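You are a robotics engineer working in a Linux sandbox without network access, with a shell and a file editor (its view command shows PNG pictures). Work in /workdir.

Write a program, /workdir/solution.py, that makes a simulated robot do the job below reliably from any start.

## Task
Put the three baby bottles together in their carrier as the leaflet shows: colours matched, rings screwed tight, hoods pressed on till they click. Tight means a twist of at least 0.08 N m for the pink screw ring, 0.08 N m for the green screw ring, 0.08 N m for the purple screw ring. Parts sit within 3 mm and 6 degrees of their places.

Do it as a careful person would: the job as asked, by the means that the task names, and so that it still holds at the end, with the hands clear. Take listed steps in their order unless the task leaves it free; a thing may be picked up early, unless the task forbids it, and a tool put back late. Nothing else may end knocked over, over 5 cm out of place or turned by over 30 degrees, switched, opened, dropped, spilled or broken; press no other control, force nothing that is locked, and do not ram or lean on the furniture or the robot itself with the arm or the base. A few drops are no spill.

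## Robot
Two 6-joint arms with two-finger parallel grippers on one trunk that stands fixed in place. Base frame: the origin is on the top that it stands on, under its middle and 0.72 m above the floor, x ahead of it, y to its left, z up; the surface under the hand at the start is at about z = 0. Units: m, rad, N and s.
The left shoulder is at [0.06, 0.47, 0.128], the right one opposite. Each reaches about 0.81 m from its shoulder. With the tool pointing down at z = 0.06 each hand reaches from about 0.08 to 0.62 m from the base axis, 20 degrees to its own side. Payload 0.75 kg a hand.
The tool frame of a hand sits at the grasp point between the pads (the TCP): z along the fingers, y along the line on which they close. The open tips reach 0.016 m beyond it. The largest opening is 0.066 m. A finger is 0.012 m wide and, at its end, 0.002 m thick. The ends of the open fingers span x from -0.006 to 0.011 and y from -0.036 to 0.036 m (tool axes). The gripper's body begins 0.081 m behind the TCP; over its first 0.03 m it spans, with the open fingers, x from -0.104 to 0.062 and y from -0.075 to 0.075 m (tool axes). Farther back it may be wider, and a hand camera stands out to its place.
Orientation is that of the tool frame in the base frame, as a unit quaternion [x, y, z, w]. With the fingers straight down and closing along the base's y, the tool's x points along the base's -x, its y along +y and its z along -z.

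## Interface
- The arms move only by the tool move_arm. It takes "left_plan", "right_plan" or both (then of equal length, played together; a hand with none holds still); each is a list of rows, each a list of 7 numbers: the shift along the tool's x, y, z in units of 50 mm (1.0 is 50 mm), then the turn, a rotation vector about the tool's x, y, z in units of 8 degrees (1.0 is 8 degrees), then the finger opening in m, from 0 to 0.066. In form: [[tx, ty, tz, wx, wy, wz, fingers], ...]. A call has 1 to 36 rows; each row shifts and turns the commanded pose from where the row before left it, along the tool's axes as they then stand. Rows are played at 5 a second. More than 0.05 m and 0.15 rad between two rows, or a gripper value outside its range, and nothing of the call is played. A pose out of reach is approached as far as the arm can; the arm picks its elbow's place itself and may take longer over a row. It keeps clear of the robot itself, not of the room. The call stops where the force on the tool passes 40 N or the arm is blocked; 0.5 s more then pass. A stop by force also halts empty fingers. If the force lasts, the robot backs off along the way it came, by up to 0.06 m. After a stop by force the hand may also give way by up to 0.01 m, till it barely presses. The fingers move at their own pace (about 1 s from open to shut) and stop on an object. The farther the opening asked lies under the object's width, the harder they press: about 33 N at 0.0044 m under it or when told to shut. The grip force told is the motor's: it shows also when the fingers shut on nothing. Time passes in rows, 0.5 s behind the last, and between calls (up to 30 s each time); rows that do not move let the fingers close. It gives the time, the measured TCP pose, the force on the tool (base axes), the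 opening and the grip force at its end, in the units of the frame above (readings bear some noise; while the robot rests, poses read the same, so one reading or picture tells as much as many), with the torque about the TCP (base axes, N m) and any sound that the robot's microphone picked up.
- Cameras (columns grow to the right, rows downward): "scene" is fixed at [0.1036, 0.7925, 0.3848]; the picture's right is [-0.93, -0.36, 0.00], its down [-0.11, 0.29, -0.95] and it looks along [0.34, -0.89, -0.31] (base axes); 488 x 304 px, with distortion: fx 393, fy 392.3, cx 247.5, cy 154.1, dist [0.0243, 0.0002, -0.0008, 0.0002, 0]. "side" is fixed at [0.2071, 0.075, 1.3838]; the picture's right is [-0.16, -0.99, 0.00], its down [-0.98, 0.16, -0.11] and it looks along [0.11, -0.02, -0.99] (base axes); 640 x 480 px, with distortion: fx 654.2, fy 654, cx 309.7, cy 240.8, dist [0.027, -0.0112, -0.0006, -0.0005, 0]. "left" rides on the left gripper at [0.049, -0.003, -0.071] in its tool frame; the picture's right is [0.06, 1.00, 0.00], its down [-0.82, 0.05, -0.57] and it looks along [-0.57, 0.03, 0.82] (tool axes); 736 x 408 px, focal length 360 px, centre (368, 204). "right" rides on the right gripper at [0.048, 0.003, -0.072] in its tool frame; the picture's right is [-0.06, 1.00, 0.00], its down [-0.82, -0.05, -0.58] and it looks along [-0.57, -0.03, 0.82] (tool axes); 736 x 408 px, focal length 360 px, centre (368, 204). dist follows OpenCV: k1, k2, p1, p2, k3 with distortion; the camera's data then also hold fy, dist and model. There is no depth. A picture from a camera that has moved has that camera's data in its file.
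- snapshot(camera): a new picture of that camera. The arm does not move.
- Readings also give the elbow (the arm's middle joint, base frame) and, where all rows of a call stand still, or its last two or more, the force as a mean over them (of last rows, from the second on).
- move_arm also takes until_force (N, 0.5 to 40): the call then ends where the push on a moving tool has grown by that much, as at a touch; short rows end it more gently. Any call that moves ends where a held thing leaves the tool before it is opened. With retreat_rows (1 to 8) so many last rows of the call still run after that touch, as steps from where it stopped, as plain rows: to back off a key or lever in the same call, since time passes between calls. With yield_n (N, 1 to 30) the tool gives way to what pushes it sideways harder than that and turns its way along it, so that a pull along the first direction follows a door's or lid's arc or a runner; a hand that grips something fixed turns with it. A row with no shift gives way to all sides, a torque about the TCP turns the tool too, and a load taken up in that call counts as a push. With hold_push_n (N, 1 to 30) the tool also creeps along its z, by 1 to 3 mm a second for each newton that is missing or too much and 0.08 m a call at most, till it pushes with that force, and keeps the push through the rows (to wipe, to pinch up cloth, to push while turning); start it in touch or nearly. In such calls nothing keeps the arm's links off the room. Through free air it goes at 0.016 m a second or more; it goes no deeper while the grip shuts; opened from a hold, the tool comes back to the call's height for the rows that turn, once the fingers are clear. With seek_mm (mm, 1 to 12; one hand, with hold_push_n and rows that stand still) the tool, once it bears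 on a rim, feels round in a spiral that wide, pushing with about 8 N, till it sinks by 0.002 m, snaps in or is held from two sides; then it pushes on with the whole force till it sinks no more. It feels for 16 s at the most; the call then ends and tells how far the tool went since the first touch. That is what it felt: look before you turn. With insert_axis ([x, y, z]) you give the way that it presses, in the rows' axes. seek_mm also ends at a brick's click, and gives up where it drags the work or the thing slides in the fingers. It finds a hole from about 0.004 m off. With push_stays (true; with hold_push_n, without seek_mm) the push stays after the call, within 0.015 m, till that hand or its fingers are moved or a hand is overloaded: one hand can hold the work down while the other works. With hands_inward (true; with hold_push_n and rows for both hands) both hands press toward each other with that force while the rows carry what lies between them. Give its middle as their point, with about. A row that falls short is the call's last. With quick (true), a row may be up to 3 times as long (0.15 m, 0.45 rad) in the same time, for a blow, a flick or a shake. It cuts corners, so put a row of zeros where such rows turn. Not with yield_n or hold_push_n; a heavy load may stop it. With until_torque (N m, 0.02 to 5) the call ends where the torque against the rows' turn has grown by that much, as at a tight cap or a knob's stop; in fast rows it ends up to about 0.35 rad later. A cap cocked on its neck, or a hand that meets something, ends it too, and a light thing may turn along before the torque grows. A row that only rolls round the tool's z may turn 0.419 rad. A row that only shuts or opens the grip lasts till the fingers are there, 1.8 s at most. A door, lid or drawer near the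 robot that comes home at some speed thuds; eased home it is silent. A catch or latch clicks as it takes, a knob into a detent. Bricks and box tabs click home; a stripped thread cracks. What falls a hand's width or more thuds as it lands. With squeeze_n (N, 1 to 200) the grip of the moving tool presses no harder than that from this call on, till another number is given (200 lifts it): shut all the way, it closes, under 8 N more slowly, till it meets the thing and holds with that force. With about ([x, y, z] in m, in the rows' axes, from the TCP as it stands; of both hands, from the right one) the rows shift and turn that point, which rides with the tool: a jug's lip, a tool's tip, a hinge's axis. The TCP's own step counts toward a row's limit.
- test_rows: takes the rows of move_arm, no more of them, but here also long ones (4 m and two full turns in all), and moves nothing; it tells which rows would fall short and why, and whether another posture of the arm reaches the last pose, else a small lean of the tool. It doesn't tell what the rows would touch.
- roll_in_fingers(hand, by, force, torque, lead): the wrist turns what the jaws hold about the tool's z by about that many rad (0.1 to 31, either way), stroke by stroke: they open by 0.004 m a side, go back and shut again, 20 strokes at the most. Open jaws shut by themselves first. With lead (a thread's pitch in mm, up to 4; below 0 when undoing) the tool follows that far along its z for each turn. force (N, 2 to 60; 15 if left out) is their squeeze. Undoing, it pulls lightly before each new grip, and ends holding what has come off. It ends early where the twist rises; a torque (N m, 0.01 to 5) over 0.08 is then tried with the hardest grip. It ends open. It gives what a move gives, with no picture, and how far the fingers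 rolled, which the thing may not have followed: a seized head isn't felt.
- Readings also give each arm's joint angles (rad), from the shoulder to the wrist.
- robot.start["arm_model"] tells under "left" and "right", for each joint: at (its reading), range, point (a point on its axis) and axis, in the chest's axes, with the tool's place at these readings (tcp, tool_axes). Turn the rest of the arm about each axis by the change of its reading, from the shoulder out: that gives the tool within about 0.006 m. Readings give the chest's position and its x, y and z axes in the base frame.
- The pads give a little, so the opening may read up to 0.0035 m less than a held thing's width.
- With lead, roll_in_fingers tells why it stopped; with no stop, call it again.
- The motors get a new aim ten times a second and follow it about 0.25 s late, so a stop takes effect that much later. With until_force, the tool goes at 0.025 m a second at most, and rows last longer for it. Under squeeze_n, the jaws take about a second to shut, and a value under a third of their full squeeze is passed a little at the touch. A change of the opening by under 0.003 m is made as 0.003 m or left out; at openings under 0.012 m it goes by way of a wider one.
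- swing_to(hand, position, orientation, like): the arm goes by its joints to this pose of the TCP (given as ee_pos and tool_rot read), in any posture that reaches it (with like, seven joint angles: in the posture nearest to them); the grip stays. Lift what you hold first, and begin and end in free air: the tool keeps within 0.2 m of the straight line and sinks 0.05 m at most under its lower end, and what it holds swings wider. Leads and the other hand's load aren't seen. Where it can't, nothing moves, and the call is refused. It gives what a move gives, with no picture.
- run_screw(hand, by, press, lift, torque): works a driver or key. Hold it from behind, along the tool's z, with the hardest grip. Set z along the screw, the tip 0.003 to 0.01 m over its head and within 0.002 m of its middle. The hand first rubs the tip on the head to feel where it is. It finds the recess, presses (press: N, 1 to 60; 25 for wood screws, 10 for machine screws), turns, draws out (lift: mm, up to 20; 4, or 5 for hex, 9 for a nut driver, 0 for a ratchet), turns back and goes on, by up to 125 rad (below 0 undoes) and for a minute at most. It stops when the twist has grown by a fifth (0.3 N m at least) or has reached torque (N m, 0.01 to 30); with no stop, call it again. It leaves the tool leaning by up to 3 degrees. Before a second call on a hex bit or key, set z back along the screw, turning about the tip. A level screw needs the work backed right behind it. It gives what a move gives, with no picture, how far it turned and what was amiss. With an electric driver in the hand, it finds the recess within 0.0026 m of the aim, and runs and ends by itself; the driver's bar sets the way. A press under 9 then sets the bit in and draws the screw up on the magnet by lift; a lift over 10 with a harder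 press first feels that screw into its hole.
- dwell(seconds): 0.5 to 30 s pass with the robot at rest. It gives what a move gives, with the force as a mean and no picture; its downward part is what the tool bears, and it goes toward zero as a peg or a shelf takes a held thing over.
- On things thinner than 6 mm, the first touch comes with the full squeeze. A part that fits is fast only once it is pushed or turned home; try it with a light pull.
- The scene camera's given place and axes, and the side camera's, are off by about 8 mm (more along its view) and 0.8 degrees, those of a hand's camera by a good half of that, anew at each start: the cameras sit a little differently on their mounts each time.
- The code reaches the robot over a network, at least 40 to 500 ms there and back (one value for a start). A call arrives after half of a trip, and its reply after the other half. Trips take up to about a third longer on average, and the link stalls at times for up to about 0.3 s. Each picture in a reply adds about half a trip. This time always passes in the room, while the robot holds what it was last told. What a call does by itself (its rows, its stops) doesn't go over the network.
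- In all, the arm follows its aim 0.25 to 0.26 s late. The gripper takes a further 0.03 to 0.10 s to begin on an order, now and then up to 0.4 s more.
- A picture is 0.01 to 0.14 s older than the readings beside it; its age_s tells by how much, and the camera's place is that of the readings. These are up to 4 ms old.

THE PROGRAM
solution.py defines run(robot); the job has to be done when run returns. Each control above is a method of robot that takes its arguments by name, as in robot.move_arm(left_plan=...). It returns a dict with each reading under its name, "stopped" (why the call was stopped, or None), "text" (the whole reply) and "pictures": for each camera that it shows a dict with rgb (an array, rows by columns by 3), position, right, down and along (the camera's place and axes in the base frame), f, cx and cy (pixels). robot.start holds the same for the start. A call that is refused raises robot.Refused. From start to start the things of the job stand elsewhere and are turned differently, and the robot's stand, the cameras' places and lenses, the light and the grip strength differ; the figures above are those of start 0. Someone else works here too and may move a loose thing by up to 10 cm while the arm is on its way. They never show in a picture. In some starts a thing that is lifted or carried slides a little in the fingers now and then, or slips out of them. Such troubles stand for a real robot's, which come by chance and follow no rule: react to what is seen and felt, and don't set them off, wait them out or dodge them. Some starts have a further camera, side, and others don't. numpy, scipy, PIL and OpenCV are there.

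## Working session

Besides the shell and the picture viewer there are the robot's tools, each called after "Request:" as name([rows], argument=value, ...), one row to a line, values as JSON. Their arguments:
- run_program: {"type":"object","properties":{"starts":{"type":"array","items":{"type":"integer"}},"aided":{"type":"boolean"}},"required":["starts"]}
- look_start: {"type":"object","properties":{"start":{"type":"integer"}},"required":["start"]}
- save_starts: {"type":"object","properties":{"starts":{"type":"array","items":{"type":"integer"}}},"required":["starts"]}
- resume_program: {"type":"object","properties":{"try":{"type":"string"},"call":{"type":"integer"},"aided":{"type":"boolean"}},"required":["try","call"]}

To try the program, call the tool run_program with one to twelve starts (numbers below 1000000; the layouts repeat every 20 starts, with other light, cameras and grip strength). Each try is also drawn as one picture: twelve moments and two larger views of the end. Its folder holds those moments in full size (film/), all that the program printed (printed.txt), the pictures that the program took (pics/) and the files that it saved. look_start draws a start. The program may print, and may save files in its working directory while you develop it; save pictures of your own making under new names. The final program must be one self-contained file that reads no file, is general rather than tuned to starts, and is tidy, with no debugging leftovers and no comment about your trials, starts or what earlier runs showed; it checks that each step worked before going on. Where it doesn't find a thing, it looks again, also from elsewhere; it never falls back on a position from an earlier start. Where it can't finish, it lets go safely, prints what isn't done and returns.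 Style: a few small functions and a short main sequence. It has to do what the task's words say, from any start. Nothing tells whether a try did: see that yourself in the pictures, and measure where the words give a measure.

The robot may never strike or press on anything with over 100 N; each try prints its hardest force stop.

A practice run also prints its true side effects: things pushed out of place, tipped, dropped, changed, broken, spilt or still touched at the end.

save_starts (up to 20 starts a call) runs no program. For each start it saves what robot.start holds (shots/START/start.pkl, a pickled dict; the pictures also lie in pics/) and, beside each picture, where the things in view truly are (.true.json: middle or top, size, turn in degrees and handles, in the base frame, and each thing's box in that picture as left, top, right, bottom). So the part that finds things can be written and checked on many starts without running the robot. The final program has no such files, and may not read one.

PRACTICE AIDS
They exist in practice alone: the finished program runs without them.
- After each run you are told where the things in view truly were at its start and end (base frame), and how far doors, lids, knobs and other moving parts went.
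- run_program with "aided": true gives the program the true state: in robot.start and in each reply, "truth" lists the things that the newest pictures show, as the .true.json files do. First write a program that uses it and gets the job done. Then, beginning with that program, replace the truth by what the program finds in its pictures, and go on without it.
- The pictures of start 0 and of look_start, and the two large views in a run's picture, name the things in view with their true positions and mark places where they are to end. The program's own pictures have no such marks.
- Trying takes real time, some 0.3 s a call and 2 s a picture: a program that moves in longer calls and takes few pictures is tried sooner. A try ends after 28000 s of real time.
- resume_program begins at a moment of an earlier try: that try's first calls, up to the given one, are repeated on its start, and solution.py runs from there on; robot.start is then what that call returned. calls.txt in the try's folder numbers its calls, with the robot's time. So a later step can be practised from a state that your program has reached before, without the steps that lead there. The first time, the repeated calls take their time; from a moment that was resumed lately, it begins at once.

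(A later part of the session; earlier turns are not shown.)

```bash
cd /workdir/w; cat src/00*.py 2>/dev/null; cat src/10_geom.py src/20_vision.py
```

```text
"""Assemble three baby bottles in their carrier: bottles, valves, teats, screw rings, hoods.

The hand cameras do all the seeing. Each arm first calibrates itself on the carrier's sockets and on
its own fingers; after that every part is located by fitting its outline, on the table and in the hand.
Units are metres and radians, except where a name says degrees.
"""
import itertools
from dataclasses import dataclass, replace

import cv2
import numpy as np
from scipy.spatial.transform import Rotation

UP = np.array([0.0, 0.0, 1.0])
COLOURS = ("pink", "green", "purple")
HUES = {"pink": 348, "green": 105, "purple": 265, "blue": 200, "amber": 38}
MAT_TOP = 0.008
SOCKET_FLOOR = 0.016
SOCKET_PITCH = 0.088
WIDE_OPEN = 0.066


class Trouble(Exception):
    """A step did not work; the message says what was seen or felt."""


# ---------------------------------------------------------------- geometry

def unit(v):
    return v / (np.linalg.norm(v, axis=-1, keepdims=True) + 1e-12)


def turn(vector):
    return cv2.Rodrigues(np.asarray(vector, float))[0]


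def rotvec(R):
    return Rotation.from_matrix(R).as_rotvec()


def spin(axis, angle):
    """Rotation about the x (0), y (1) or z (2) axis."""
    return turn(np.eye(3)[axis] * angle)


def angle_between(a, b):
    return np.arctan2(np.linalg.norm(np.cross(a, b)), np.dot(a, b))


def swing(a, b):
    """The smallest rotation that takes direction a to direction b."""
    normal = np.cross(a, b)
    if np.linalg.norm(normal) < 1e-9:
        normal = np.cross(a, [0.6, 0.8, 0.0])
    return turn(unit(normal) * angle_between(a, b))


@dataclass
class Pose:
    p: np.ndarray
    R: np.ndarray

    def __matmul__(self, other):
        return Pose(self.p + self.R @ other.p, self.R @ other.R)

    def inverse(self):
        return Pose(-self.R.T @ self.p, self.R.T)

    def apply(self, points):
        return points @ self.R.T + self.p

    def shifted(self, offset):
        return Pose(self.p + offset, self.R)

    def twist_to(self, other):
        return np.r_[other.p - self.p, rotvec(other.R @ self.R.T)]

    def twisted(self, twist):
        return Pose(self.p + twist[:3], turn(twist[3:]) @ self.R)

    @property
    def axis(self):
        return self.R[:, 2]


def upright(point):
    return Pose(np.array(point, float), np.eye(3))


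class Shape:
    """A turned part, given by its profile: (radius, height) in mm, from the foot up the outside."""

    CELL = 0.00025

    def __init__(self, profile, creases=(), step=0.002):
        self.profile = np.array(profile, float) / 1000
        self.radius, self.height = self.profile.max(0)
        edge = np.diff(self.profile, axis=0)
        normal = unit(edge[:, ::-1] * [1, -1])
        circles, walls = [], []
        for i, (r, h) in enumerate(self.profile[:-1]):
            if i > 0 and r > 0 and edge[i - 1, 0] * edge[i, 1] > edge[i - 1, 1] * edge[i, 0]:
                n = int(2 * np.pi * r / step)
                circles += [(r, h, (k + 0.5) * 2 * np.pi / n, *normal[i - 1], *normal[i], i in creases) for k in range(n)]
            if normal[i, 0] > 0.05:
                n = max(1, round(np.hypot(*edge[i]) / step))
                walls += [(*(self.profile[i] + edge[i] * (k + 0.5) / n), *normal[i], side) for k in range(n) for side in (1, -1)]
        self.circles, self.walls = np.array(circles).T, np.array(walls).T
        section = np.zeros((480, 320), np.uint8)
        corners = np.round((self.profile / self.CELL + [160, 20]) * 16).astype(np.int32)
        cv2.fillPoly(section, [corners], 1, shift=4)
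        section[:, :160] = section[:, 160:][:, ::-1]
        self.section = cv2.erode(section, np.ones((3, 3), np.uint8))[:, 160:] > 0

    def contour(self, eye):
        """Points, tangents and outward normals of the edges seen from eye, and which are outline."""
        rho, azimuth = np.hypot(eye[0], eye[1]) + 1e-9, np.arctan2(eye[1], eye[0])
        r, h, a, nr0, nh0, nr1, nh1, crease = self.circles
        front0 = nr0 * (rho * np.cos(a) - r) + nh0 * (eye[2] - h) > 0
        front1 = nr1 * (rho * np.cos(a) - r) + nh1 * (eye[2] - h) > 0
        outline = front0 != front1
        on_circles = np.array([r, h, a, nr0 + nr1, nh0 + nh1, 0 * r + 1, outline])[:, outline | (front0 & (crease > 0))]
        r, h, nr, nh, side = self.walls
        cosine = (nr * r + nh * (h - eye[2])) / (nr * rho)
        on_walls = np.array([r, h, side * np.arccos(np.clip(cosine, -1, 1)), nr, nh, 0 * r, 0 * r + 1])[:, abs(cosine) < 1]
        r, h, a, nr, nh, round_, outline = np.hstack([on_circles, on_walls])[..., None]
        out = np.hstack([np.cos(a + azimuth), np.sin(a + azimuth), 0 * a])
        tangents = np.where(round_ > 0, np.cross(UP, out), UP * nr - out * nh)
        return out * r + UP * h, tangents, out * nr + UP * nh, outline[:, 0] > 0

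    def hides(self, points, eye):
        """Which points (in the part's frame) the part hides from eye."""
        way = unit(eye - points)
        span = np.hypot(self.radius, self.height / 2)
        to_middle = UP * self.height / 2 - points
        nearest = (to_middle * way).sum(1)
        hidden = (to_middle ** 2).sum(1) - nearest ** 2 < span ** 2
        reach = np.maximum(nearest[hidden] - span, 0.001)[:, None] + np.arange(0, 2 * span, 0.0013)
        path = points[hidden, None] + way[hidden, None] * reach[..., None]
        column = np.minimum(np.hypot(path[..., 0], path[..., 1]) / self.CELL + 0.5, 159).astype(int)
        row = np.clip(path[..., 2] / self.CELL + 20.5, 0, 479).astype(int)
        hidden[hidden] = self.section[row, column].any(1)
        return hidden

    def radius_at(self, height):
        row = self.section[int(np.clip(height, 0.001, self.height - 0.001) / self.CELL) + 20]
        return (np.nonzero(row)[0].max() + 1) * self.CELL


SHAPES = {
    "socket": Shape([(26.6, 0), (31.4, 0), (31.4, 27.8), (27.6, 27.8), (26.5, 25.4), (26.6, 0.1)], (2,), 0.003),
    "bottle": Shape([(0, 0), (23.3, 0), (26, 3), (26, 76.8), (24.5, 83), (21, 87.5), (19.9, 89), (19.55, 104.1), (16.3, 104.1),
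                     (16.3, 88), (0, 88)], (7, 8), 0.0025),
    "valve": Shape([(0, 0), (14.1, 0), (15.9, 2), (15.9, 11.3), (19.1, 11.3), (19.2, 14.4), (7, 14.4), (7, 24), (6, 25.4), (0, 25.4)],
                   (5, 8), 0.0012),
    "teat": Shape([(0, 0), (18.9, 0), (19.2, 3.4), (14.35, 3.4), (14.35, 13.8), (12.5, 19.5), (8.65, 24), (5.2, 29.2), (6, 36.6),
                   (4.05, 41), (0, 41)], (2, 9), 0.0012),
    "ring": Shape([(21, 0), (24.4, 0), (24.9, 15.8), (20.7, 17), (20.8, 22.7), (15, 22.7), (15, 18), (21, 18), (21, 0.1)], (4, 5), 0.0015),
    "hood": Shape([(0, 0), (24.4, 0), (24.4, 27.7), (21.9, 37.9), (14, 44.5), (0, 46.3)], (), 0.001),
}


@dataclass(eq=False)
class Thing:
    kind: str
    colour: str
    pose: Pose  # of the middle of its foot
    hold: Pose = None  # the same in the tool frame, while a hand holds it
    squash: float = 1.0  # what the fingers leave of its width along its y

    @property
    def shape(self):
        return SHAPES[self.kind]

    @property
    def name(self):
        return f"{self.colour} {self.kind}"

    @property
    def middle(self):
        return self.point(self.shape.height / 2)

    def point(self, height):
        return self.pose.p + self.pose.axis * height

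    def to_base(self, points):
        return self.pose.apply(points * [1, self.squash, 1])

    def from_base(self, points):
        return self.pose.inverse().apply(points) / [1, self.squash, 1]


# ---------------------------------------------------------------- pictures

# The visible outline of a finger in the tool frame; y counts from the pad.
FINGER_OUTLINE = np.array([[17.3, 22.3, -30], [8.18, 2.19, 15.8], [6.61, 0.06, 15.8], [-1.41, -0.05, 15.6], [-19.8, 5.12, -35]]) / 1000


def finger_outline(opening, side):
    return (FINGER_OUTLINE + [0, opening / 2, 0]) * [1, side, 1]


class View:
    """A hand camera's picture, with the joint readings and finger opening that go with it."""

    def __init__(self, picture, arm, joints, opening):
        self.arm, self.joints, self.opening = arm, joints, opening
        self.focal, self.centre = picture["f"], np.array([picture["cx"], picture["cy"]]) - 0.5
        image = cv2.GaussianBlur(picture["rgb"].astype(np.float32), (0, 0), 0.7)
        pixels = image[::4, ::4].reshape(-1, 3)
        pixels = pixels[(pixels.mean(1) > 50) & (pixels.max(1) < 252)]
        chroma, grey = pixels / pixels.mean(1, keepdims=True), np.ones(3)
        for tolerance in (0.2, 0.1, 0.05):
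            greyish = abs(chroma - grey).max(1) < tolerance
            grey = np.median(chroma[greyish], 0) if greyish.sum() > 100 else grey
        self.image = (image / grey).astype(np.float32)
        self.size = np.array(image.shape[1::-1])
        self.tints = {}
        self.call = _N[0]  # dbg
        self.relocate()

    def relocate(self):
        """Take over the arm's present calibration."""
        self.tool = self.arm.tool_at(self.joints)
        self.camera = self.tool @ self.arm.mount()
        self.free = np.ones(self.size[::-1], np.uint8)
        for side in (1, -1):
            outline = finger_outline(self.opening, side)
            root = np.array([[-0.028, side * (self.opening / 2 + 0.007), -0.06], [0.02, side * 0.2, -0.06], [0.021, side * 0.2, -0.03]])
            corners = self.project(self.tool.apply(np.vstack([outline, root])))
            cv2.fillPoly(self.free, [np.round(corners).astype(np.int32)], 0)
        self.free = cv2.erode(self.free, np.ones((7, 7), np.uint8), borderType=cv2.BORDER_CONSTANT, borderValue=0) > 0

    def project(self, points):
        local = (points - self.camera.p) @ self.camera.R
        return local[..., :2] / np.maximum(local[..., 2:], 1e-3) * self.focal + self.centre

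    def ray(self, pixel):
        return unit(self.camera.R @ np.r_[(pixel - self.centre) / self.focal, 1])

    def lookup(self, layer, pixels):
        index = np.clip(np.round(pixels), 0, self.size - 1).astype(int)
        return layer[index[..., 1], index[..., 0]]

    def tint(self, colour):
        """How surely each pixel has this colour, from 0 to 255."""
        if colour not in self.tints:
            hue, saturation, value = cv2.split(cv2.cvtColor(self.image, cv2.COLOR_RGB2HSV))
            vivid = np.clip((saturation * value / (value + 15) - 0.09) / 0.12, 0, 1)
            alike = np.clip((32 - abs((hue - HUES[colour] + 180) % 360 - 180)) / 10, 0, 1)
            self.tints[colour] = (255 * vivid * alike).astype(np.uint8)
        return self.tints[colour]

    def slopes(self, points, normals):
        """How far each point's image moves along its normal when the point moves."""
        local = (points - self.camera.p) @ self.camera.R
        inward = -(normals * local[:, :2]).sum(1) / local[:, 2]
        return np.column_stack([normals, inward]) @ self.camera.R.T * (self.focal / local[:, 2:])

    def visible_contour(self, thing, others=()):
        """The thing's edges that nothing hides: points, pixels, outward normals, outline flags."""
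        local, tangents, normals, outline = thing.shape.contour(thing.from_base(self.camera.p))
        points = thing.to_base(local)
        pixels = self.project(points)
        keep = self.lookup(self.free, pixels) & (points[:, 2] > -0.01)
        for body in (thing, *others):
            keep[keep] = ~body.shape.hides(body.from_base(points[keep]), body.from_base(self.camera.p))
        points, pixels = points[keep], pixels[keep]
        across = unit(self.project(thing.to_base((local + 1e-4 * tangents)[keep])) - pixels)[:, ::-1] * [1, -1]
        outward = self.project(thing.to_base((local + 1e-4 * normals)[keep])) - pixels
        return points, pixels, across * np.sign((across * outward).sum(1))[:, None], outline[keep]


def scan(layer, pixels, normals, offsets):
    """Profiles of an image layer across edges."""
    total = 0
    for along in (-1.5, 0, 1.5):
        spots = (pixels + along * normals[:, ::-1] * [1, -1])[:, None] + normals[:, None] * offsets[:, None]
        spots = spots.astype(np.float32)
        total = total + cv2.remap(layer, spots[..., 0], spots[..., 1], cv2.INTER_LINEAR, borderMode=cv2.BORDER_REPLICATE) / 3
    return total


def strongest(steps, offsets, window):
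    """Offset and height of each profile's best peak, favouring those near the middle."""
    rows = np.arange(len(steps))
    k = np.clip(np.argmax(steps * np.exp(-0.5 * (offsets / window) ** 2), 1), 1, len(offsets) - 2)
    for _ in range(2):
        k = np.clip(k + np.argmax([steps[rows, k - 1], steps[rows, k], steps[rows, k + 1]], 0) - 1, 1, len(offsets) - 2)
    before, peak, after = steps[rows, k - 1], steps[rows, k], steps[rows, k + 1]
    fine = np.clip((before - after) / (2 * np.minimum(before - 2 * peak + after, -1e-6)), -1, 1)
    return offsets[k] + (offsets[1] - offsets[0]) * fine, peak * (peak >= np.maximum(before, after))


def edge_options(view, thing, window, others=()):
    """Where the thing's edges might be, up to window pixels off its contour.

    Gives the contour's points, pixels and normals, and for each a few shifts with their likelihoods.
    """
    points, pixels, normals, _ = view.visible_contour(thing, others)
    if len(points) == 0:
        return points, pixels, normals, np.zeros((0, 4)), np.zeros((0, 4))
    offsets = np.arange(-window - 5, window + 5.1, 0.5)
    profile = scan(view.image, pixels, normals, offsets)
    steps = np.linalg.norm(profile[:, 10:-8] - profile[:, 8:-10], axis=2)
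    before, step, after = steps[:, :-2], steps[:, 1:-1], steps[:, 2:]
    shifts = offsets[10:-10] + 0.25 * (before - after) / np.minimum(before - 2 * step + after, -1e-6)
    tint = scan(view.tint(thing.colour), pixels, normals, offsets) / 255
    inside, outside = np.maximum(tint[:, :-20], tint[:, 6:-14]), tint[:, 14:-6]
    likely = ((step >= before) & (step > after)) * step ** 2 / (step ** 2 + 25) * (0.15 + 0.85 * inside) * (1 - 0.4 * outside)
    likely *= view.lookup(view.free, pixels[:, None] + normals[:, None] * offsets[10:-10, None])
    best = np.argsort(-likely, axis=1)[:, :4]
    return points, pixels, normals, np.take_along_axis(shifts, best, 1).clip(-99, 99), np.take_along_axis(likely, best, 1)


def find_edges(view, thing, others=()):
    """Pair the contour of a well fitted thing with the picture's edges: points, pixels and normals."""
    points, pixels, normals, shifts, likely = edge_options(view, thing, 2, others)
    likely = likely * np.exp(-shifts ** 2 / 4)
    shift, found = np.take_along_axis(shifts, likely.argmax(1)[:, None], 1), likely.max(1) > 0.15
    return points[found], (pixels + normals * shift)[found], normals[found]


def misfit(view, points, pixels, normals):
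    return ((view.project(points) - pixels) * normals).sum(1)


def robust_step(errors, jacobian, scale, drift, spread):
    """One Gauss-Newton step that discounts outliers and holds drift (from a prior) within its spread."""
    weighted = jacobian.T / (scale ** 2 + errors ** 2) / 4
    return -np.linalg.solve(weighted @ jacobian + np.diag(spread ** -2.0), weighted @ errors + drift / spread ** 2)


def best_twist(shifts, likely, jacobian, drift, spread, window, tries):
    """The small motion that lays a contour onto the most edges, climbed to from random guesses: (score, twist).

    Straying costs a little, so that a thing is taken to be where it was expected unless the edges say otherwise.
    """
    random, usual = np.random.default_rng(0), spread / 5
    twists = random.normal(size=(tries, 6)) * spread
    reach = np.r_[0, random.uniform(0, 0.6 * window, tries - 1)]
    twists *= np.minimum(reach / np.sqrt(((twists @ jacobian.T) ** 2).mean(1)), 2)[:, None]
    products = jacobian[:, :, None] * jacobian[:, None]
    for decay in (0.6, 0.4, 0.3, 0.2, 0.1, 0.05, 0, 0):
        scale = (1 + reach * decay)[:, None, None].astype(np.float32)
        misses = (shifts - (twists @ jacobian.T)[..., None]).astype(np.float32)
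        pull = likely / (scale + misses ** 2 / scale) ** 2
        stiffness = 3 / ((usual + decay * spread) ** 2 + (twists + drift) ** 2)
        normal = np.tensordot(pull.sum(2), products, 1) + stiffness[:, None] * np.eye(6)
        twists += np.linalg.solve(normal, ((pull * misses).sum(2) @ jacobian - (twists + drift) * stiffness)[..., None])[..., 0]
    misses = shifts - (twists @ jacobian.T)[..., None]
    scores = (likely * np.exp(-misses ** 2 / 1.5)).max(2).sum(1) - 2 * np.log1p(((twists + drift) / usual) ** 2).sum(1)
    return scores.max(), twists[scores.argmax()]


def fit(views, things, others, spread, window, restarts=0, pivot=None):
    """Move things, as one rigid group, onto their edges in the views.

    spread is how far they may be off, along and about the pivot's axes; window is how far, in pixels, edges are sought.
    """
    first, spread = pivot or upright(np.mean([thing.middle for thing in things], 0)), np.array(spread)
    members = [first.inverse() @ thing.pose for thing in things]

    def move_to(group):
        for thing, member in zip(things, members):
            thing.pose = group @ member

    def twisted(group, twist):
        return group.twisted((twist.reshape(2, 3) @ first.R.T).ravel())

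    def improved(group, size, tries):
        move_to(group)
        pieces = []
        for view, thing in itertools.product(views, things):
            points, _, normals, *options = edge_options(view, thing, round(size), [*others, *(t for t in things if t is not thing)])
            slopes = view.slopes(points, normals)
            pieces.append((*options, np.hstack([slopes @ first.R, np.cross(points - group.p, slopes) @ first.R])))
        edges = [np.vstack(part) for part in zip(*pieces)]
        if len(edges[0]) < 10:
            return -np.inf, group
        drift = (first.twist_to(group).reshape(2, 3) @ first.R).ravel()
        score, twist = best_twist(*[part[::1 + len(part) * tries // 30000] for part in edges], drift, spread, size, tries)
        return score, twisted(group, twist)

    results = []
    for guess in [np.zeros(6), *np.random.default_rng(0).normal(size=(restarts, 6)) * spread]:
        group = twisted(first, guess)
        for size, tries in ((window, 60), (window / 2, 20), (3, 6), (2, 1)):
            score, group = improved(group, size, tries)
        results.append((score, group))
    move_to(max(results, key=lambda result: result[0])[1])


def agreement(views, thing, others=(), tolerance=1.2):
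    """The share of the thing's visible outline that has its colour inside and an edge at the right place."""
    good = tried = 0
    for view in views:
        _, pixels, normals, outline = view.visible_contour(thing, others)
        pixels, normals = pixels[outline], normals[outline]
        if len(pixels) < 10:
            continue
        offsets = np.arange(-4, 4.1, 0.5)
        profile = scan(view.image, pixels, normals, offsets)
        shift, height = strongest(np.linalg.norm(profile[:, 2:] - profile[:, :-2], axis=2), offsets[1:-1], 2)
        coloured = scan(view.tint(thing.colour), pixels, normals, np.array([-6, -4, -2.5])).max(1) > 100
        good += (coloured & (height > 4) & (abs(shift) < tolerance)).sum()
        tried += len(pixels)
    return good / (tried + 10)


def template_scores(views, kind, colour, places):
    """For upright things at many places: how well the colour ends at their outline, over all views."""
    shape = SHAPES[kind]
    heights = np.linspace(0.15, 0.85, 3) * shape.height
    total, count = np.zeros(len(places)), np.zeros(len(places))
    for view in views:
        away = unit((places - view.camera.p) * [1, 1, 0])
        aside = np.cross(UP, away)
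        pairs = [(UP * h + side * aside * shape.radius_at(h), side * aside) for h in heights for side in (1, -1)]
        sight = unit(places - view.camera.p)
        over = np.cross(sight, aside)
        for side in (1, -1):
            extent = shape.profile @ np.array([abs((over * away).sum(1)), side * over[:, 2]])
            pairs += [(side * over * extent.max(0)[:, None], side * over)] * 2
        for rim, outward in pairs:
            inner, outer = view.project(places + rim - 0.004 * outward), view.project(places + rim + 0.005 * outward)
            seen = view.lookup(view.free, inner) & view.lookup(view.free, outer)
            total += seen * (view.lookup(view.tint(colour), inner) / 255) * (1 - view.lookup(view.tint(colour), outer) / 255)
            count += seen
    return total / (count + 4)


def best_places(places, scores, count, apart=0.02):
    """The highest local peaks of a score map."""
    scores, peaks = scores.copy(), []
    while len(peaks) < count and len(scores) and scores.max() > 0.2:
        peaks.append(places[scores.argmax()])
        scores[np.linalg.norm(places - peaks[-1], axis=1) < apart] = 0
    return peaks


def coloured_places(views, kind, colour):
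    """The places on the table where a thing of this kind would stand in a patch of its colour."""
    x, y = np.meshgrid(np.arange(0.0, 0.64, 0.004), np.arange(-0.62, 0.62, 0.004))
    places = np.column_stack([x.ravel(), y.ravel(), np.full(x.size, MAT_TOP * 0.75)])
    votes, seen = np.zeros(len(places)), np.zeros(len(places))
    for view in views:
        pixels = view.project(places + UP * SHAPES[kind].height / 2)
        free = view.lookup(view.free, pixels)
        votes += free & (view.lookup(cv2.dilate(view.tint(colour), np.ones((31, 31), np.uint8)), pixels) > 128)
        seen += free
    return places[votes > 0.5 * seen]


def facing(views, thing, most=4):
    """The views that show the most of a thing."""
    amounts = [len(view.visible_contour(thing)[0]) / np.linalg.norm(view.camera.p - thing.middle) for view in views]
    return [views[k] for k in np.argsort(amounts)[::-1][:most] if amounts[k] > 0]


def search(views, kind, colour, count, others):
    """Candidates for things of one kind and colour that stand on the table: (agreement, thing), best first."""
    places = coloured_places(views, kind, colour)
    for other in others:
        places = places[np.linalg.norm((places - other.middle)[:, :2], axis=1) > other.shape.radius + 0.008]
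    found = []
    for place in best_places(places, template_scores(views, kind, colour, places), count + 2):
        thing = Thing(kind, colour, upright(place))
        best = facing(views, thing)
        if best:
            fit(best, [thing], others, (0.01, 0.01, 0.004, 0.25, 0.25, 0.01), 10)
            found.append((agreement(best, thing, others, 1.6), thing))
    return sorted(found, key=lambda candidate: -candidate[0])
```

```bash
cd /workdir/w; cat src/30_arm.py src/40_calib.py
```

```text
# ---------------------------------------------------------------- arms

UPPER_ARM, FOREARM, HAND = np.array([0.05955, 0, 0.3]), 0.3, 0.1997
FINGERS_DOWN = np.diag([-1.0, 1, -1])
JOINT_LOW = np.array([-3.0, -1.75, 0.27, -2.2, 0.2, -2.95])
JOINT_HIGH = np.array([3.0, 1.19, 2.95, 2.2, 2.15, 2.95])
STIFFNESS = np.array([43, 265, 227, 78, 37, 10.4])
# Calibration: joint offsets (6), shift (3) and tilt (2) of the arm's foot, shift (3) and turn (3) of its camera.
CALIBRATION_SPREAD = np.r_[0.015, 0.01, 0.01, 0.04, 0.04, 0.03, 0.006, 0.006, 0.003, 0.006, 0.006, [0.006] * 3, [0.01] * 3]


def picture_axes(picture):
    return Rotation.from_matrix(np.column_stack([picture["right"], picture["down"], picture["along"]])).as_matrix()


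class Arm:
    """One arm: its kinematics, what its readings mean in truth, and its motion against joint friction."""

    def __init__(self, robot, side):
        self.robot, self.side = robot, side
        self.mirror = np.array([-1, 1, 1, -1, 1, -1]) if side == "left" else np.ones(6)
        self.shoulder = np.add(robot.start["chest position"], robot.start["arm_model"][side]["point"][1])
        self.calibration = np.zeros(len(CALIBRATION_SPREAD))
        self.lags = np.array([[-6.5, -33, -14, -2, -4, -3], [5, -8, -3, 1, 0, 3]]) / 1000
        self.grip, self.held, self.snaps = WIDE_OPEN, None, 0
        self.read(robot.start)
        self.aim, self.force = self.joints.copy(), 0
        self.sent = None
        picture = robot.start["pictures"][side]
        model = self.nominal(np.delete(robot.start["arm_model"][side]["at"], 2) * self.mirror)
        self.given_mount = model.inverse() @ Pose(np.array(picture["position"]), picture_axes(picture))

    def nominal(self, q):
        R = spin(2, q[0]) @ spin(1, q[1])
        p = self.shoulder + R @ UPPER_ARM
        R = R @ spin(1, q[2] - np.pi / 2)
        p = p + R[:, 0] * FOREARM
        R = R @ spin(0, q[3]) @ spin(1, q[4]) @ spin(0, q[5]) @ spin(1, np.pi / 2)
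        return Pose(p + R[:, 2] * HAND, R)

    def foot(self, calibration):
        tilt = turn([*calibration[9:11], 0])
        return Pose(self.shoulder + calibration[6:9] - tilt @ self.shoulder, tilt)

    def tool_at(self, q, calibration=None):
        """Where the tool truly is at these joint readings."""
        calibration = self.calibration if calibration is None else calibration
        return self.foot(calibration) @ self.nominal(q + calibration[:6])

    def mount(self, calibration=None):
        return self.given_mount.twisted((self.calibration if calibration is None else calibration)[11:])

    @property
    def tool(self):
        return self.tool_at(self.joints)

    def solve(self, tool):
        """The joint readings that truly put the tool there, or None where that is out of reach."""
        pose = self.foot(self.calibration).inverse() @ tool
        wrist, upper = pose.p - HAND * pose.axis - self.shoulder, np.linalg.norm(UPPER_ARM)
        cosine = (wrist @ wrist - upper ** 2 - FOREARM ** 2) / (2 * upper * FOREARM)
        if abs(cosine) >= 1:
            return None
        bend, kink = np.arccos(cosine), np.arctan2(UPPER_ARM[0], UPPER_ARM[2])
        waist = np.arctan2(wrist[1], wrist[0])
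        lift = np.arctan2(np.hypot(*wrist[:2]), wrist[2]) - np.arctan2(FOREARM * np.sin(bend), upper + FOREARM * cosine) - kink
        rest = (spin(2, waist) @ spin(1, lift + bend + kink - np.pi / 2)).T @ pose.R @ spin(1, -np.pi / 2)
        wrist_angles = np.arctan2(rest[1, 0], -rest[2, 0]), np.arccos(np.clip(rest[0, 0], -1, 1)), np.arctan2(rest[0, 1], rest[0, 2])
        q = np.r_[waist, lift, bend + kink, wrist_angles] - self.calibration[:6]
        return q if np.all((q > JOINT_LOW) & (q < JOINT_HIGH)) else None

    def attitude(self, point, tilt=0, roll=0, lean=0):
        """Fingers down over point, then tilted away from the shoulder, leant sideways and rolled (degrees)."""
        heading = np.arctan2(*(point - self.shoulder)[1::-1])
        tilt, roll, lean = np.radians([tilt, roll, lean])
        return spin(2, heading) @ spin(1, -tilt) @ spin(0, lean) @ FINGERS_DOWN @ spin(2, roll)

    def jacobian(self, q):
        here = self.nominal(q)
        return np.column_stack([here.twist_to(self.nominal(q + 1e-5 * step)) / 1e-5 for step in np.eye(6)])

    def read(self, reply):
        """Take in a reply; the rounded joint angles are sharpened with the finer position reading."""
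        self.reply = reply
        q = np.delete(reply[f"{self.side}_joint angles"], 2) * self.mirror
        jacobian = self.jacobian(q)[:3]
        gap = reply[f"{self.side}_ee_pos"] - self.nominal(q).p
        self.joints = q + jacobian.T @ np.linalg.solve(jacobian @ jacobian.T + 0.01 * np.eye(3), gap)
        self.opening = reply[f"{self.side}_opening"]

    def look(self):
        picture = self.robot.snapshot(camera=self.side)["pictures"][self.side]
        here, jacobian = self.nominal(self.joints), self.jacobian(self.joints)
        gap = here.twist_to(Pose(here.p, picture_axes(picture) @ self.given_mount.R.T))
        joints = self.joints + jacobian.T @ np.linalg.solve(jacobian @ jacobian.T + 0.01 * np.eye(6), gap)
        return View(picture, self, joints, self.opening)

    def span(self, a, b):
        """The size of the move between two joint poses, with turns counted as lengths."""
        twist = self.nominal(a).twist_to(self.nominal(b))
        return max(np.linalg.norm(twist[:3]), np.linalg.norm(twist[3:]) / 3.5, abs(b - a).max() / 4)

    def lag_scale(self, q):
        """The shoulder's sag and friction grow with the arm's reach."""
        pose = self.nominal(q)
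        return np.r_[1, 0.2 + 1.6 * np.linalg.norm((pose.p - HAND * pose.axis / 2 - self.shoulder)[:2]), 1, 1, 1, 1]

    def led(self, q, way):
        """The aim that brings the joints to q, each coming from below (1), from above (-1) or resting (0)."""
        return q + (self.lags.mean(0) + way * (self.lags[1] - self.lags[0]) / 2) * self.lag_scale(q)

    def take_aim(self):
        """Give the arm an absolute aim where it stands, so that relative rows have a known start."""
        self.aim, self.sent, self.force = self.led(self.joints, 0), self.led(self.joints, 0), 0
        pose, like = self.nominal(self.aim), np.insert(self.aim * self.mirror, 2, 0)
        self.read(self.robot.swing_to(hand=self.side, position=pose.p.tolist(), like=like.tolist(),
                                      orientation=Rotation.from_matrix(pose.R).as_quat().tolist()))

    def play(self, aims, force=None, **options):
        """Command these joint aims, one a row, while the downward push changes evenly to force."""
        if self.sent is None:
            self.take_aim()
        forces = np.linspace(self.force, self.force if force is None else force, len(aims) + 1)
        sent = [self.sent] + [q - push * self.jacobian(q)[2] / STIFFNESS if push else q for q, push in zip(aims, forces[1:])]
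        poses = [self.nominal(self.sent)]
        for a, b in zip(sent, sent[1:]):
            count = int(self.span(a, b) / 0.04) + 1
            poses += [self.nominal(a + (b - a) * (k + 1) / count) for k in range(count)]
        steps = [a.inverse() @ b for a, b in zip(poses, poses[1:])]
        rows = [[*map(float, np.r_[step.p / 0.05, np.degrees(rotvec(step.R)) / 8, self.grip])] for step in steps]
        self.aim, self.sent, self.force = np.array(aims[-1]), np.array(sent[-1]), forces[-1]
        for first in range(0, len(rows), 36):
            self.read(self.robot.move_arm(**{f"{self.side}_plan": rows[first:first + 36]}, **options))
            self.snaps += "snap" in self.reply["text"] or "click" in self.reply["text"]
            if self.reply["stopped"] or "out of reach" in self.reply["text"]:
                self.aim, self.sent, self.force = self.joints.copy(), None, 0
                break
        if self.reply["stopped"]:
            raise Trouble(f"the {self.side} arm was stopped: {self.reply['stopped']}")

    def follow(self, path, pace=0.03):
        """Run through joint waypoints, about pace metres a row, leading each joint by its known lag."""
        if self.sent is None:
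            self.take_aim()
        goals = []
        for a, b in zip([self.joints, *path], path):
            rows = int(self.span(a, b) / pace) + 1
            goals += [a + (b - a) * (k + 1) / rows for k in range(rows)]
        aims, turned, way = [], self.joints, np.zeros(6)
        for goal in goals:
            moved = abs(goal - turned) > 0.0015
            way, turned = np.where(moved, np.sign(goal - turned), way), np.where(moved, goal, turned)
            aims.append(self.led(goal, way))
        self.play(aims + aims[-1:])
        return way

    def glide(self, path, pace=0.03):
        """Follow a path through free air, and learn the joints' lags from where it ends."""
        way = self.follow(path, pace)
        if self.sent is not None and self.joints[2] > 0.55:
            surprise = np.clip((path[-1] - self.joints) / self.lag_scale(self.joints), -0.008, 0.008)
            self.lags += 0.3 * surprise * [way < 0, way > 0]

    def line(self, tool, step=0.012):
        """Joint waypoints of a straight move of the tool."""
        here = self.tool
        twist = here.twist_to(tool)
        count = int(max(np.linalg.norm(twist[:3]), np.linalg.norm(twist[3:]) / 5) / step) + 1
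        path = [self.solve(here.twisted(twist * (k + 1) / count)) for k in range(count)]
        if path[-1] is None:
            raise Trouble(f"the {self.side} hand cannot reach {np.round(tool.p, 3)}")
        return [q for q in path if q is not None]

    def nudge(self, local, point):
        """Move a point that rides with the tool by a few millimetres, with the light elbow and wrist joints alone."""
        tool, jacobian = self.tool, self.jacobian(self.joints)
        jacobian = (jacobian[:3] + np.cross(jacobian[3:].T, tool.R @ local).T)[:, 2:5]
        step = np.r_[0, 0, np.linalg.lstsq(jacobian, point - tool.apply(local), rcond=0.1)[0], 0]
        aim = self.aim.copy()
        aim[2:5] = self.led(self.joints + step, np.clip(step / 0.002, -1, 1))[2:5]
        self.play([(self.aim + aim) / 2, aim])

    def trim(self, local, point, tolerance=0.0008):
        """Let the heavy joints rest, and nudge until the point that rides with the tool is there."""
        self.aim[:2] = self.led(self.joints, np.array([0, -0.3, 0, 0, 0, 0]))[:2]
        for _ in range(5):
            if np.linalg.norm((point - self.tool.apply(local)) * [1, 1, 0.7]) < tolerance:
                break
            self.nudge(local, point)

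    def bear(self, force, rows=4):
        """Bear down with about this force where the tool stands, and yield to what holds it sideways."""
        aim = self.led(self.joints, np.array([0, 0.5, 0.5, 0, 0, 0]))
        self.play([self.aim + (aim - self.aim) * (k + 1) / rows for k in range(rows)], force)

    def set_grip(self, opening, squeeze=200):
        self.grip = opening
        self.play([self.aim] * 3, squeeze_n=squeeze)

    @property
    def twist(self):
        """The torque that the last joint exerts about the tool's axis, its own friction included."""
        return -self.tool.axis @ self.reply[f"{self.side}_wrist_torque"]

# ---------------------------------------------------------------- calibration and survey

# Looks at the carrier: distance (m), then tilt, roll and lean of the tool (degrees).
CALIBRATION_LOOKS = [(0.36, 0, -60, 0), (0.27, 25, -80, 15), (0.22, 20, -30, -18), (0.3, 42, 0, 0), (0.2, 10, 10, 15),
                     (0.33, 20, 40, 25), (0.25, 15, 80, -10), (0.34, -5, 30, -22), (0.26, -5, -20, 5)]


def viewpoint(arm, point, distance, tilt=0, roll=0, lean=0, off_axis=16):
    """Joints that put point in the picture's middle column, off_axis degrees from the line of the fingers."""
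    sight = np.array([-np.sin(np.radians(off_axis)), 0, np.cos(np.radians(off_axis))])
    for extra in (0, 5, -8, 10, -16, 15, 20, 25, 30, 35, 40):
        R = arm.attitude(point, tilt + extra, roll, lean)
        q = arm.solve(Pose(point - R @ (sight * distance + arm.mount().p), R))
        if q is not None:
            return q
    return None


def carrier_sockets(place):
    """The sockets of a carrier at (x, y, heading)."""
    along = np.array([-np.sin(place[2]), np.cos(place[2]), 0])
    return [Thing("socket", colour, upright(np.r_[place[:2], SOCKET_FLOOR] + along * SOCKET_PITCH * k))
            for colour, k in zip(COLOURS, (1, 0, -1))]


def rim_map(view, colour, places):
    """For a socket at each place: the share of its rim in view that has its colour, less that of its surroundings."""
    angles = np.linspace(0, 2 * np.pi, 12, endpoint=False)
    circle = np.column_stack([np.cos(angles), np.sin(angles), 0 * angles])
    rims = view.project(places[:, None] + 0.028 * circle + UP * 0.026)
    around = view.project(places[:, None] + 0.047 * circle + UP * 0.018)
    seen = view.lookup(view.free, rims)
    tint = view.tint(colour)
    return (seen * view.lookup(tint, rims)).sum(1) / 255 / (seen.sum(1) + 3) - view.lookup(tint, around).mean(1) / 255


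def find_carrier(view):
    """Where one picture shows three sockets in a row: (score, (x, y, heading))."""
    step = 0.004
    x, y = np.meshgrid(np.arange(0.1, 0.62, step), np.arange(-0.45, 0.45, step), indexing="ij")
    places = np.column_stack([x.ravel(), y.ravel(), np.full(x.size, SOCKET_FLOOR)])
    pink, green, purple = (cv2.dilate(rim_map(view, colour, places).reshape(x.shape), np.ones((3, 3))) for colour in COLOURS)
    best = (-1, None)
    for heading in np.radians(np.arange(0, 360, 4)):
        shift = np.round(np.array([-np.sin(heading), np.cos(heading)]) * SOCKET_PITCH / step).astype(int)
        maps = np.array([np.roll(pink, -shift, (0, 1)), green, np.roll(purple, shift, (0, 1))])
        scores = cv2.GaussianBlur((maps.mean(0) + maps.min(0)) / 2, (0, 0), 1)
        if scores.max() > best[0]:
            best = (scores.max(), np.array([*places[scores.argmax(), :2], heading]))
    return best


def finger_edges(views):
    """The fingers' edges in the tool frame, paired with those in the pictures' common foreground."""
    view = views[0]
    backdrop = np.log(np.percentile([v.image.mean(2) for v in views], 80, axis=0) + 5).astype(np.float32)
    pieces = [(k, t) for k, count in ((0, 20), (2, 8), (3, 30)) for t in np.linspace(0.1, 0.9, count)]
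    local, ahead = (np.array([outline[k] + (outline[k + 1] - outline[k]) * (t + lead)
                              for outline in (finger_outline(view.opening, side) for side in (1, -1)) for k, t in pieces])
                    for lead in (0, 0.01))
    first = view.camera
    for window in (45, 30, 15, 6, 3, 2):
        points = view.tool.apply(local)
        pixels = view.project(points)
        normals = unit(view.project(view.tool.apply(ahead)) - pixels)[:, ::-1] * [1, -1] * -np.sign(local[:, 1:2])
        offsets = np.arange(-window - 2, window + 2.1, 0.5)
        profile = scan(backdrop, pixels, normals, offsets)
        shift, height = strongest(np.maximum(profile[:, 2:] - profile[:, :-2], 0), offsets[1:-1], window)
        pixels = pixels + normals * shift[:, None]
        keep = (height > 0.08) & np.all((pixels > 3) & (pixels < view.size - 4), 1)
        for scale in (window, window / 2, window / 4):
            slopes = -view.slopes(points[keep], normals[keep])
            jacobian = np.hstack([slopes, np.cross(points[keep] - view.camera.p, slopes)])
            errors = misfit(view, points[keep], pixels[keep], normals[keep])
            view.camera = view.camera.twisted(robust_step(errors, jacobian, scale, first.twist_to(view.camera), CALIBRATION_SPREAD[11:]))
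    view.arm.calibration[11:] = view.arm.given_mount.twist_to(view.tool.inverse() @ view.camera)
    for other in views:
        other.relocate()
    return view, local[keep], pixels[keep], normals[keep]


def socket_edges(view, place):
    """The sockets' edges in the carrier's frame, paired with those in one picture; None if they are not seen."""
    sockets = carrier_sockets(place)
    x, y = np.meshgrid(*[np.arange(-0.07, 0.071, 0.003)] * 2)
    shifts = np.column_stack([x.ravel(), y.ravel(), 0 * x.ravel()])
    shift = shifts[np.argmax(sum(rim_map(view, s.colour, s.pose.p + shifts) for s in sockets))]
    for socket in sockets:
        socket.pose = socket.pose.shifted(shift)
    fit([view], sockets, (), (0.015, 0.015, 0.015, 0.1, 0.1, 0.1), 16, 2)
    if sorted(agreement([view], socket, sockets) for socket in sockets)[1] < 0.5:
        return None
    carrier = sockets[1].pose @ Pose(np.zeros(3), spin(2, place[2]))
    points, pixels, normals = (np.vstack(part) for part in list(zip(*[find_edges(view, s, sockets) for s in sockets])))
    return view, carrier.inverse().apply(points), pixels, normals


def calibrate(arms, place, on_sockets, on_fingers):
    """Adjust both arms' calibrations and the carrier's place so that all paired edges agree."""
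    size = len(CALIBRATION_SPREAD)
    spread = np.r_[CALIBRATION_SPREAD, CALIBRATION_SPREAD, 1, 1, 1]
    state = np.r_[arms[0].calibration, arms[1].calibration, place]

    def seen_from_camera(view, on_hand, state):
        calibration = state[arms.index(view.arm) * size:][:size]
        if on_hand:
            return view.arm.mount(calibration).inverse()
        carrier = Pose(np.r_[state[-3:-1], SOCKET_FLOOR], spin(2, state[-1]))
        return (view.arm.tool_at(view.joints, calibration) @ view.arm.mount(calibration)).inverse() @ carrier

    def errors_at(state, match, on_hand):
        view, local, pixels, normals = match
        points = seen_from_camera(view, on_hand, state).apply(local)
        return ((points[:, :2] / points[:, 2:] * view.focal + view.centre - pixels) * normals).sum(1)

    matches = [(match, False) for match in on_sockets] + [(match, True) for match in on_fingers]
    for scale in (20, 6, 2, 1, 0.5, 0.5):
        errors = np.concatenate([errors_at(state, *match) for match in matches])
        jacobian = np.column_stack([np.concatenate([errors_at(state + 1e-6 * step, *match) for match in matches]) - errors
                                    for step in np.eye(len(state))]) / 1e-6
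        state = state + robust_step(errors, jacobian, scale, np.r_[state[:-3], 0, 0, 0], spread)
    arms[0].calibration, arms[1].calibration = state[:size], state[size:2 * size]
    return state[-3:], np.median(abs(errors))
```

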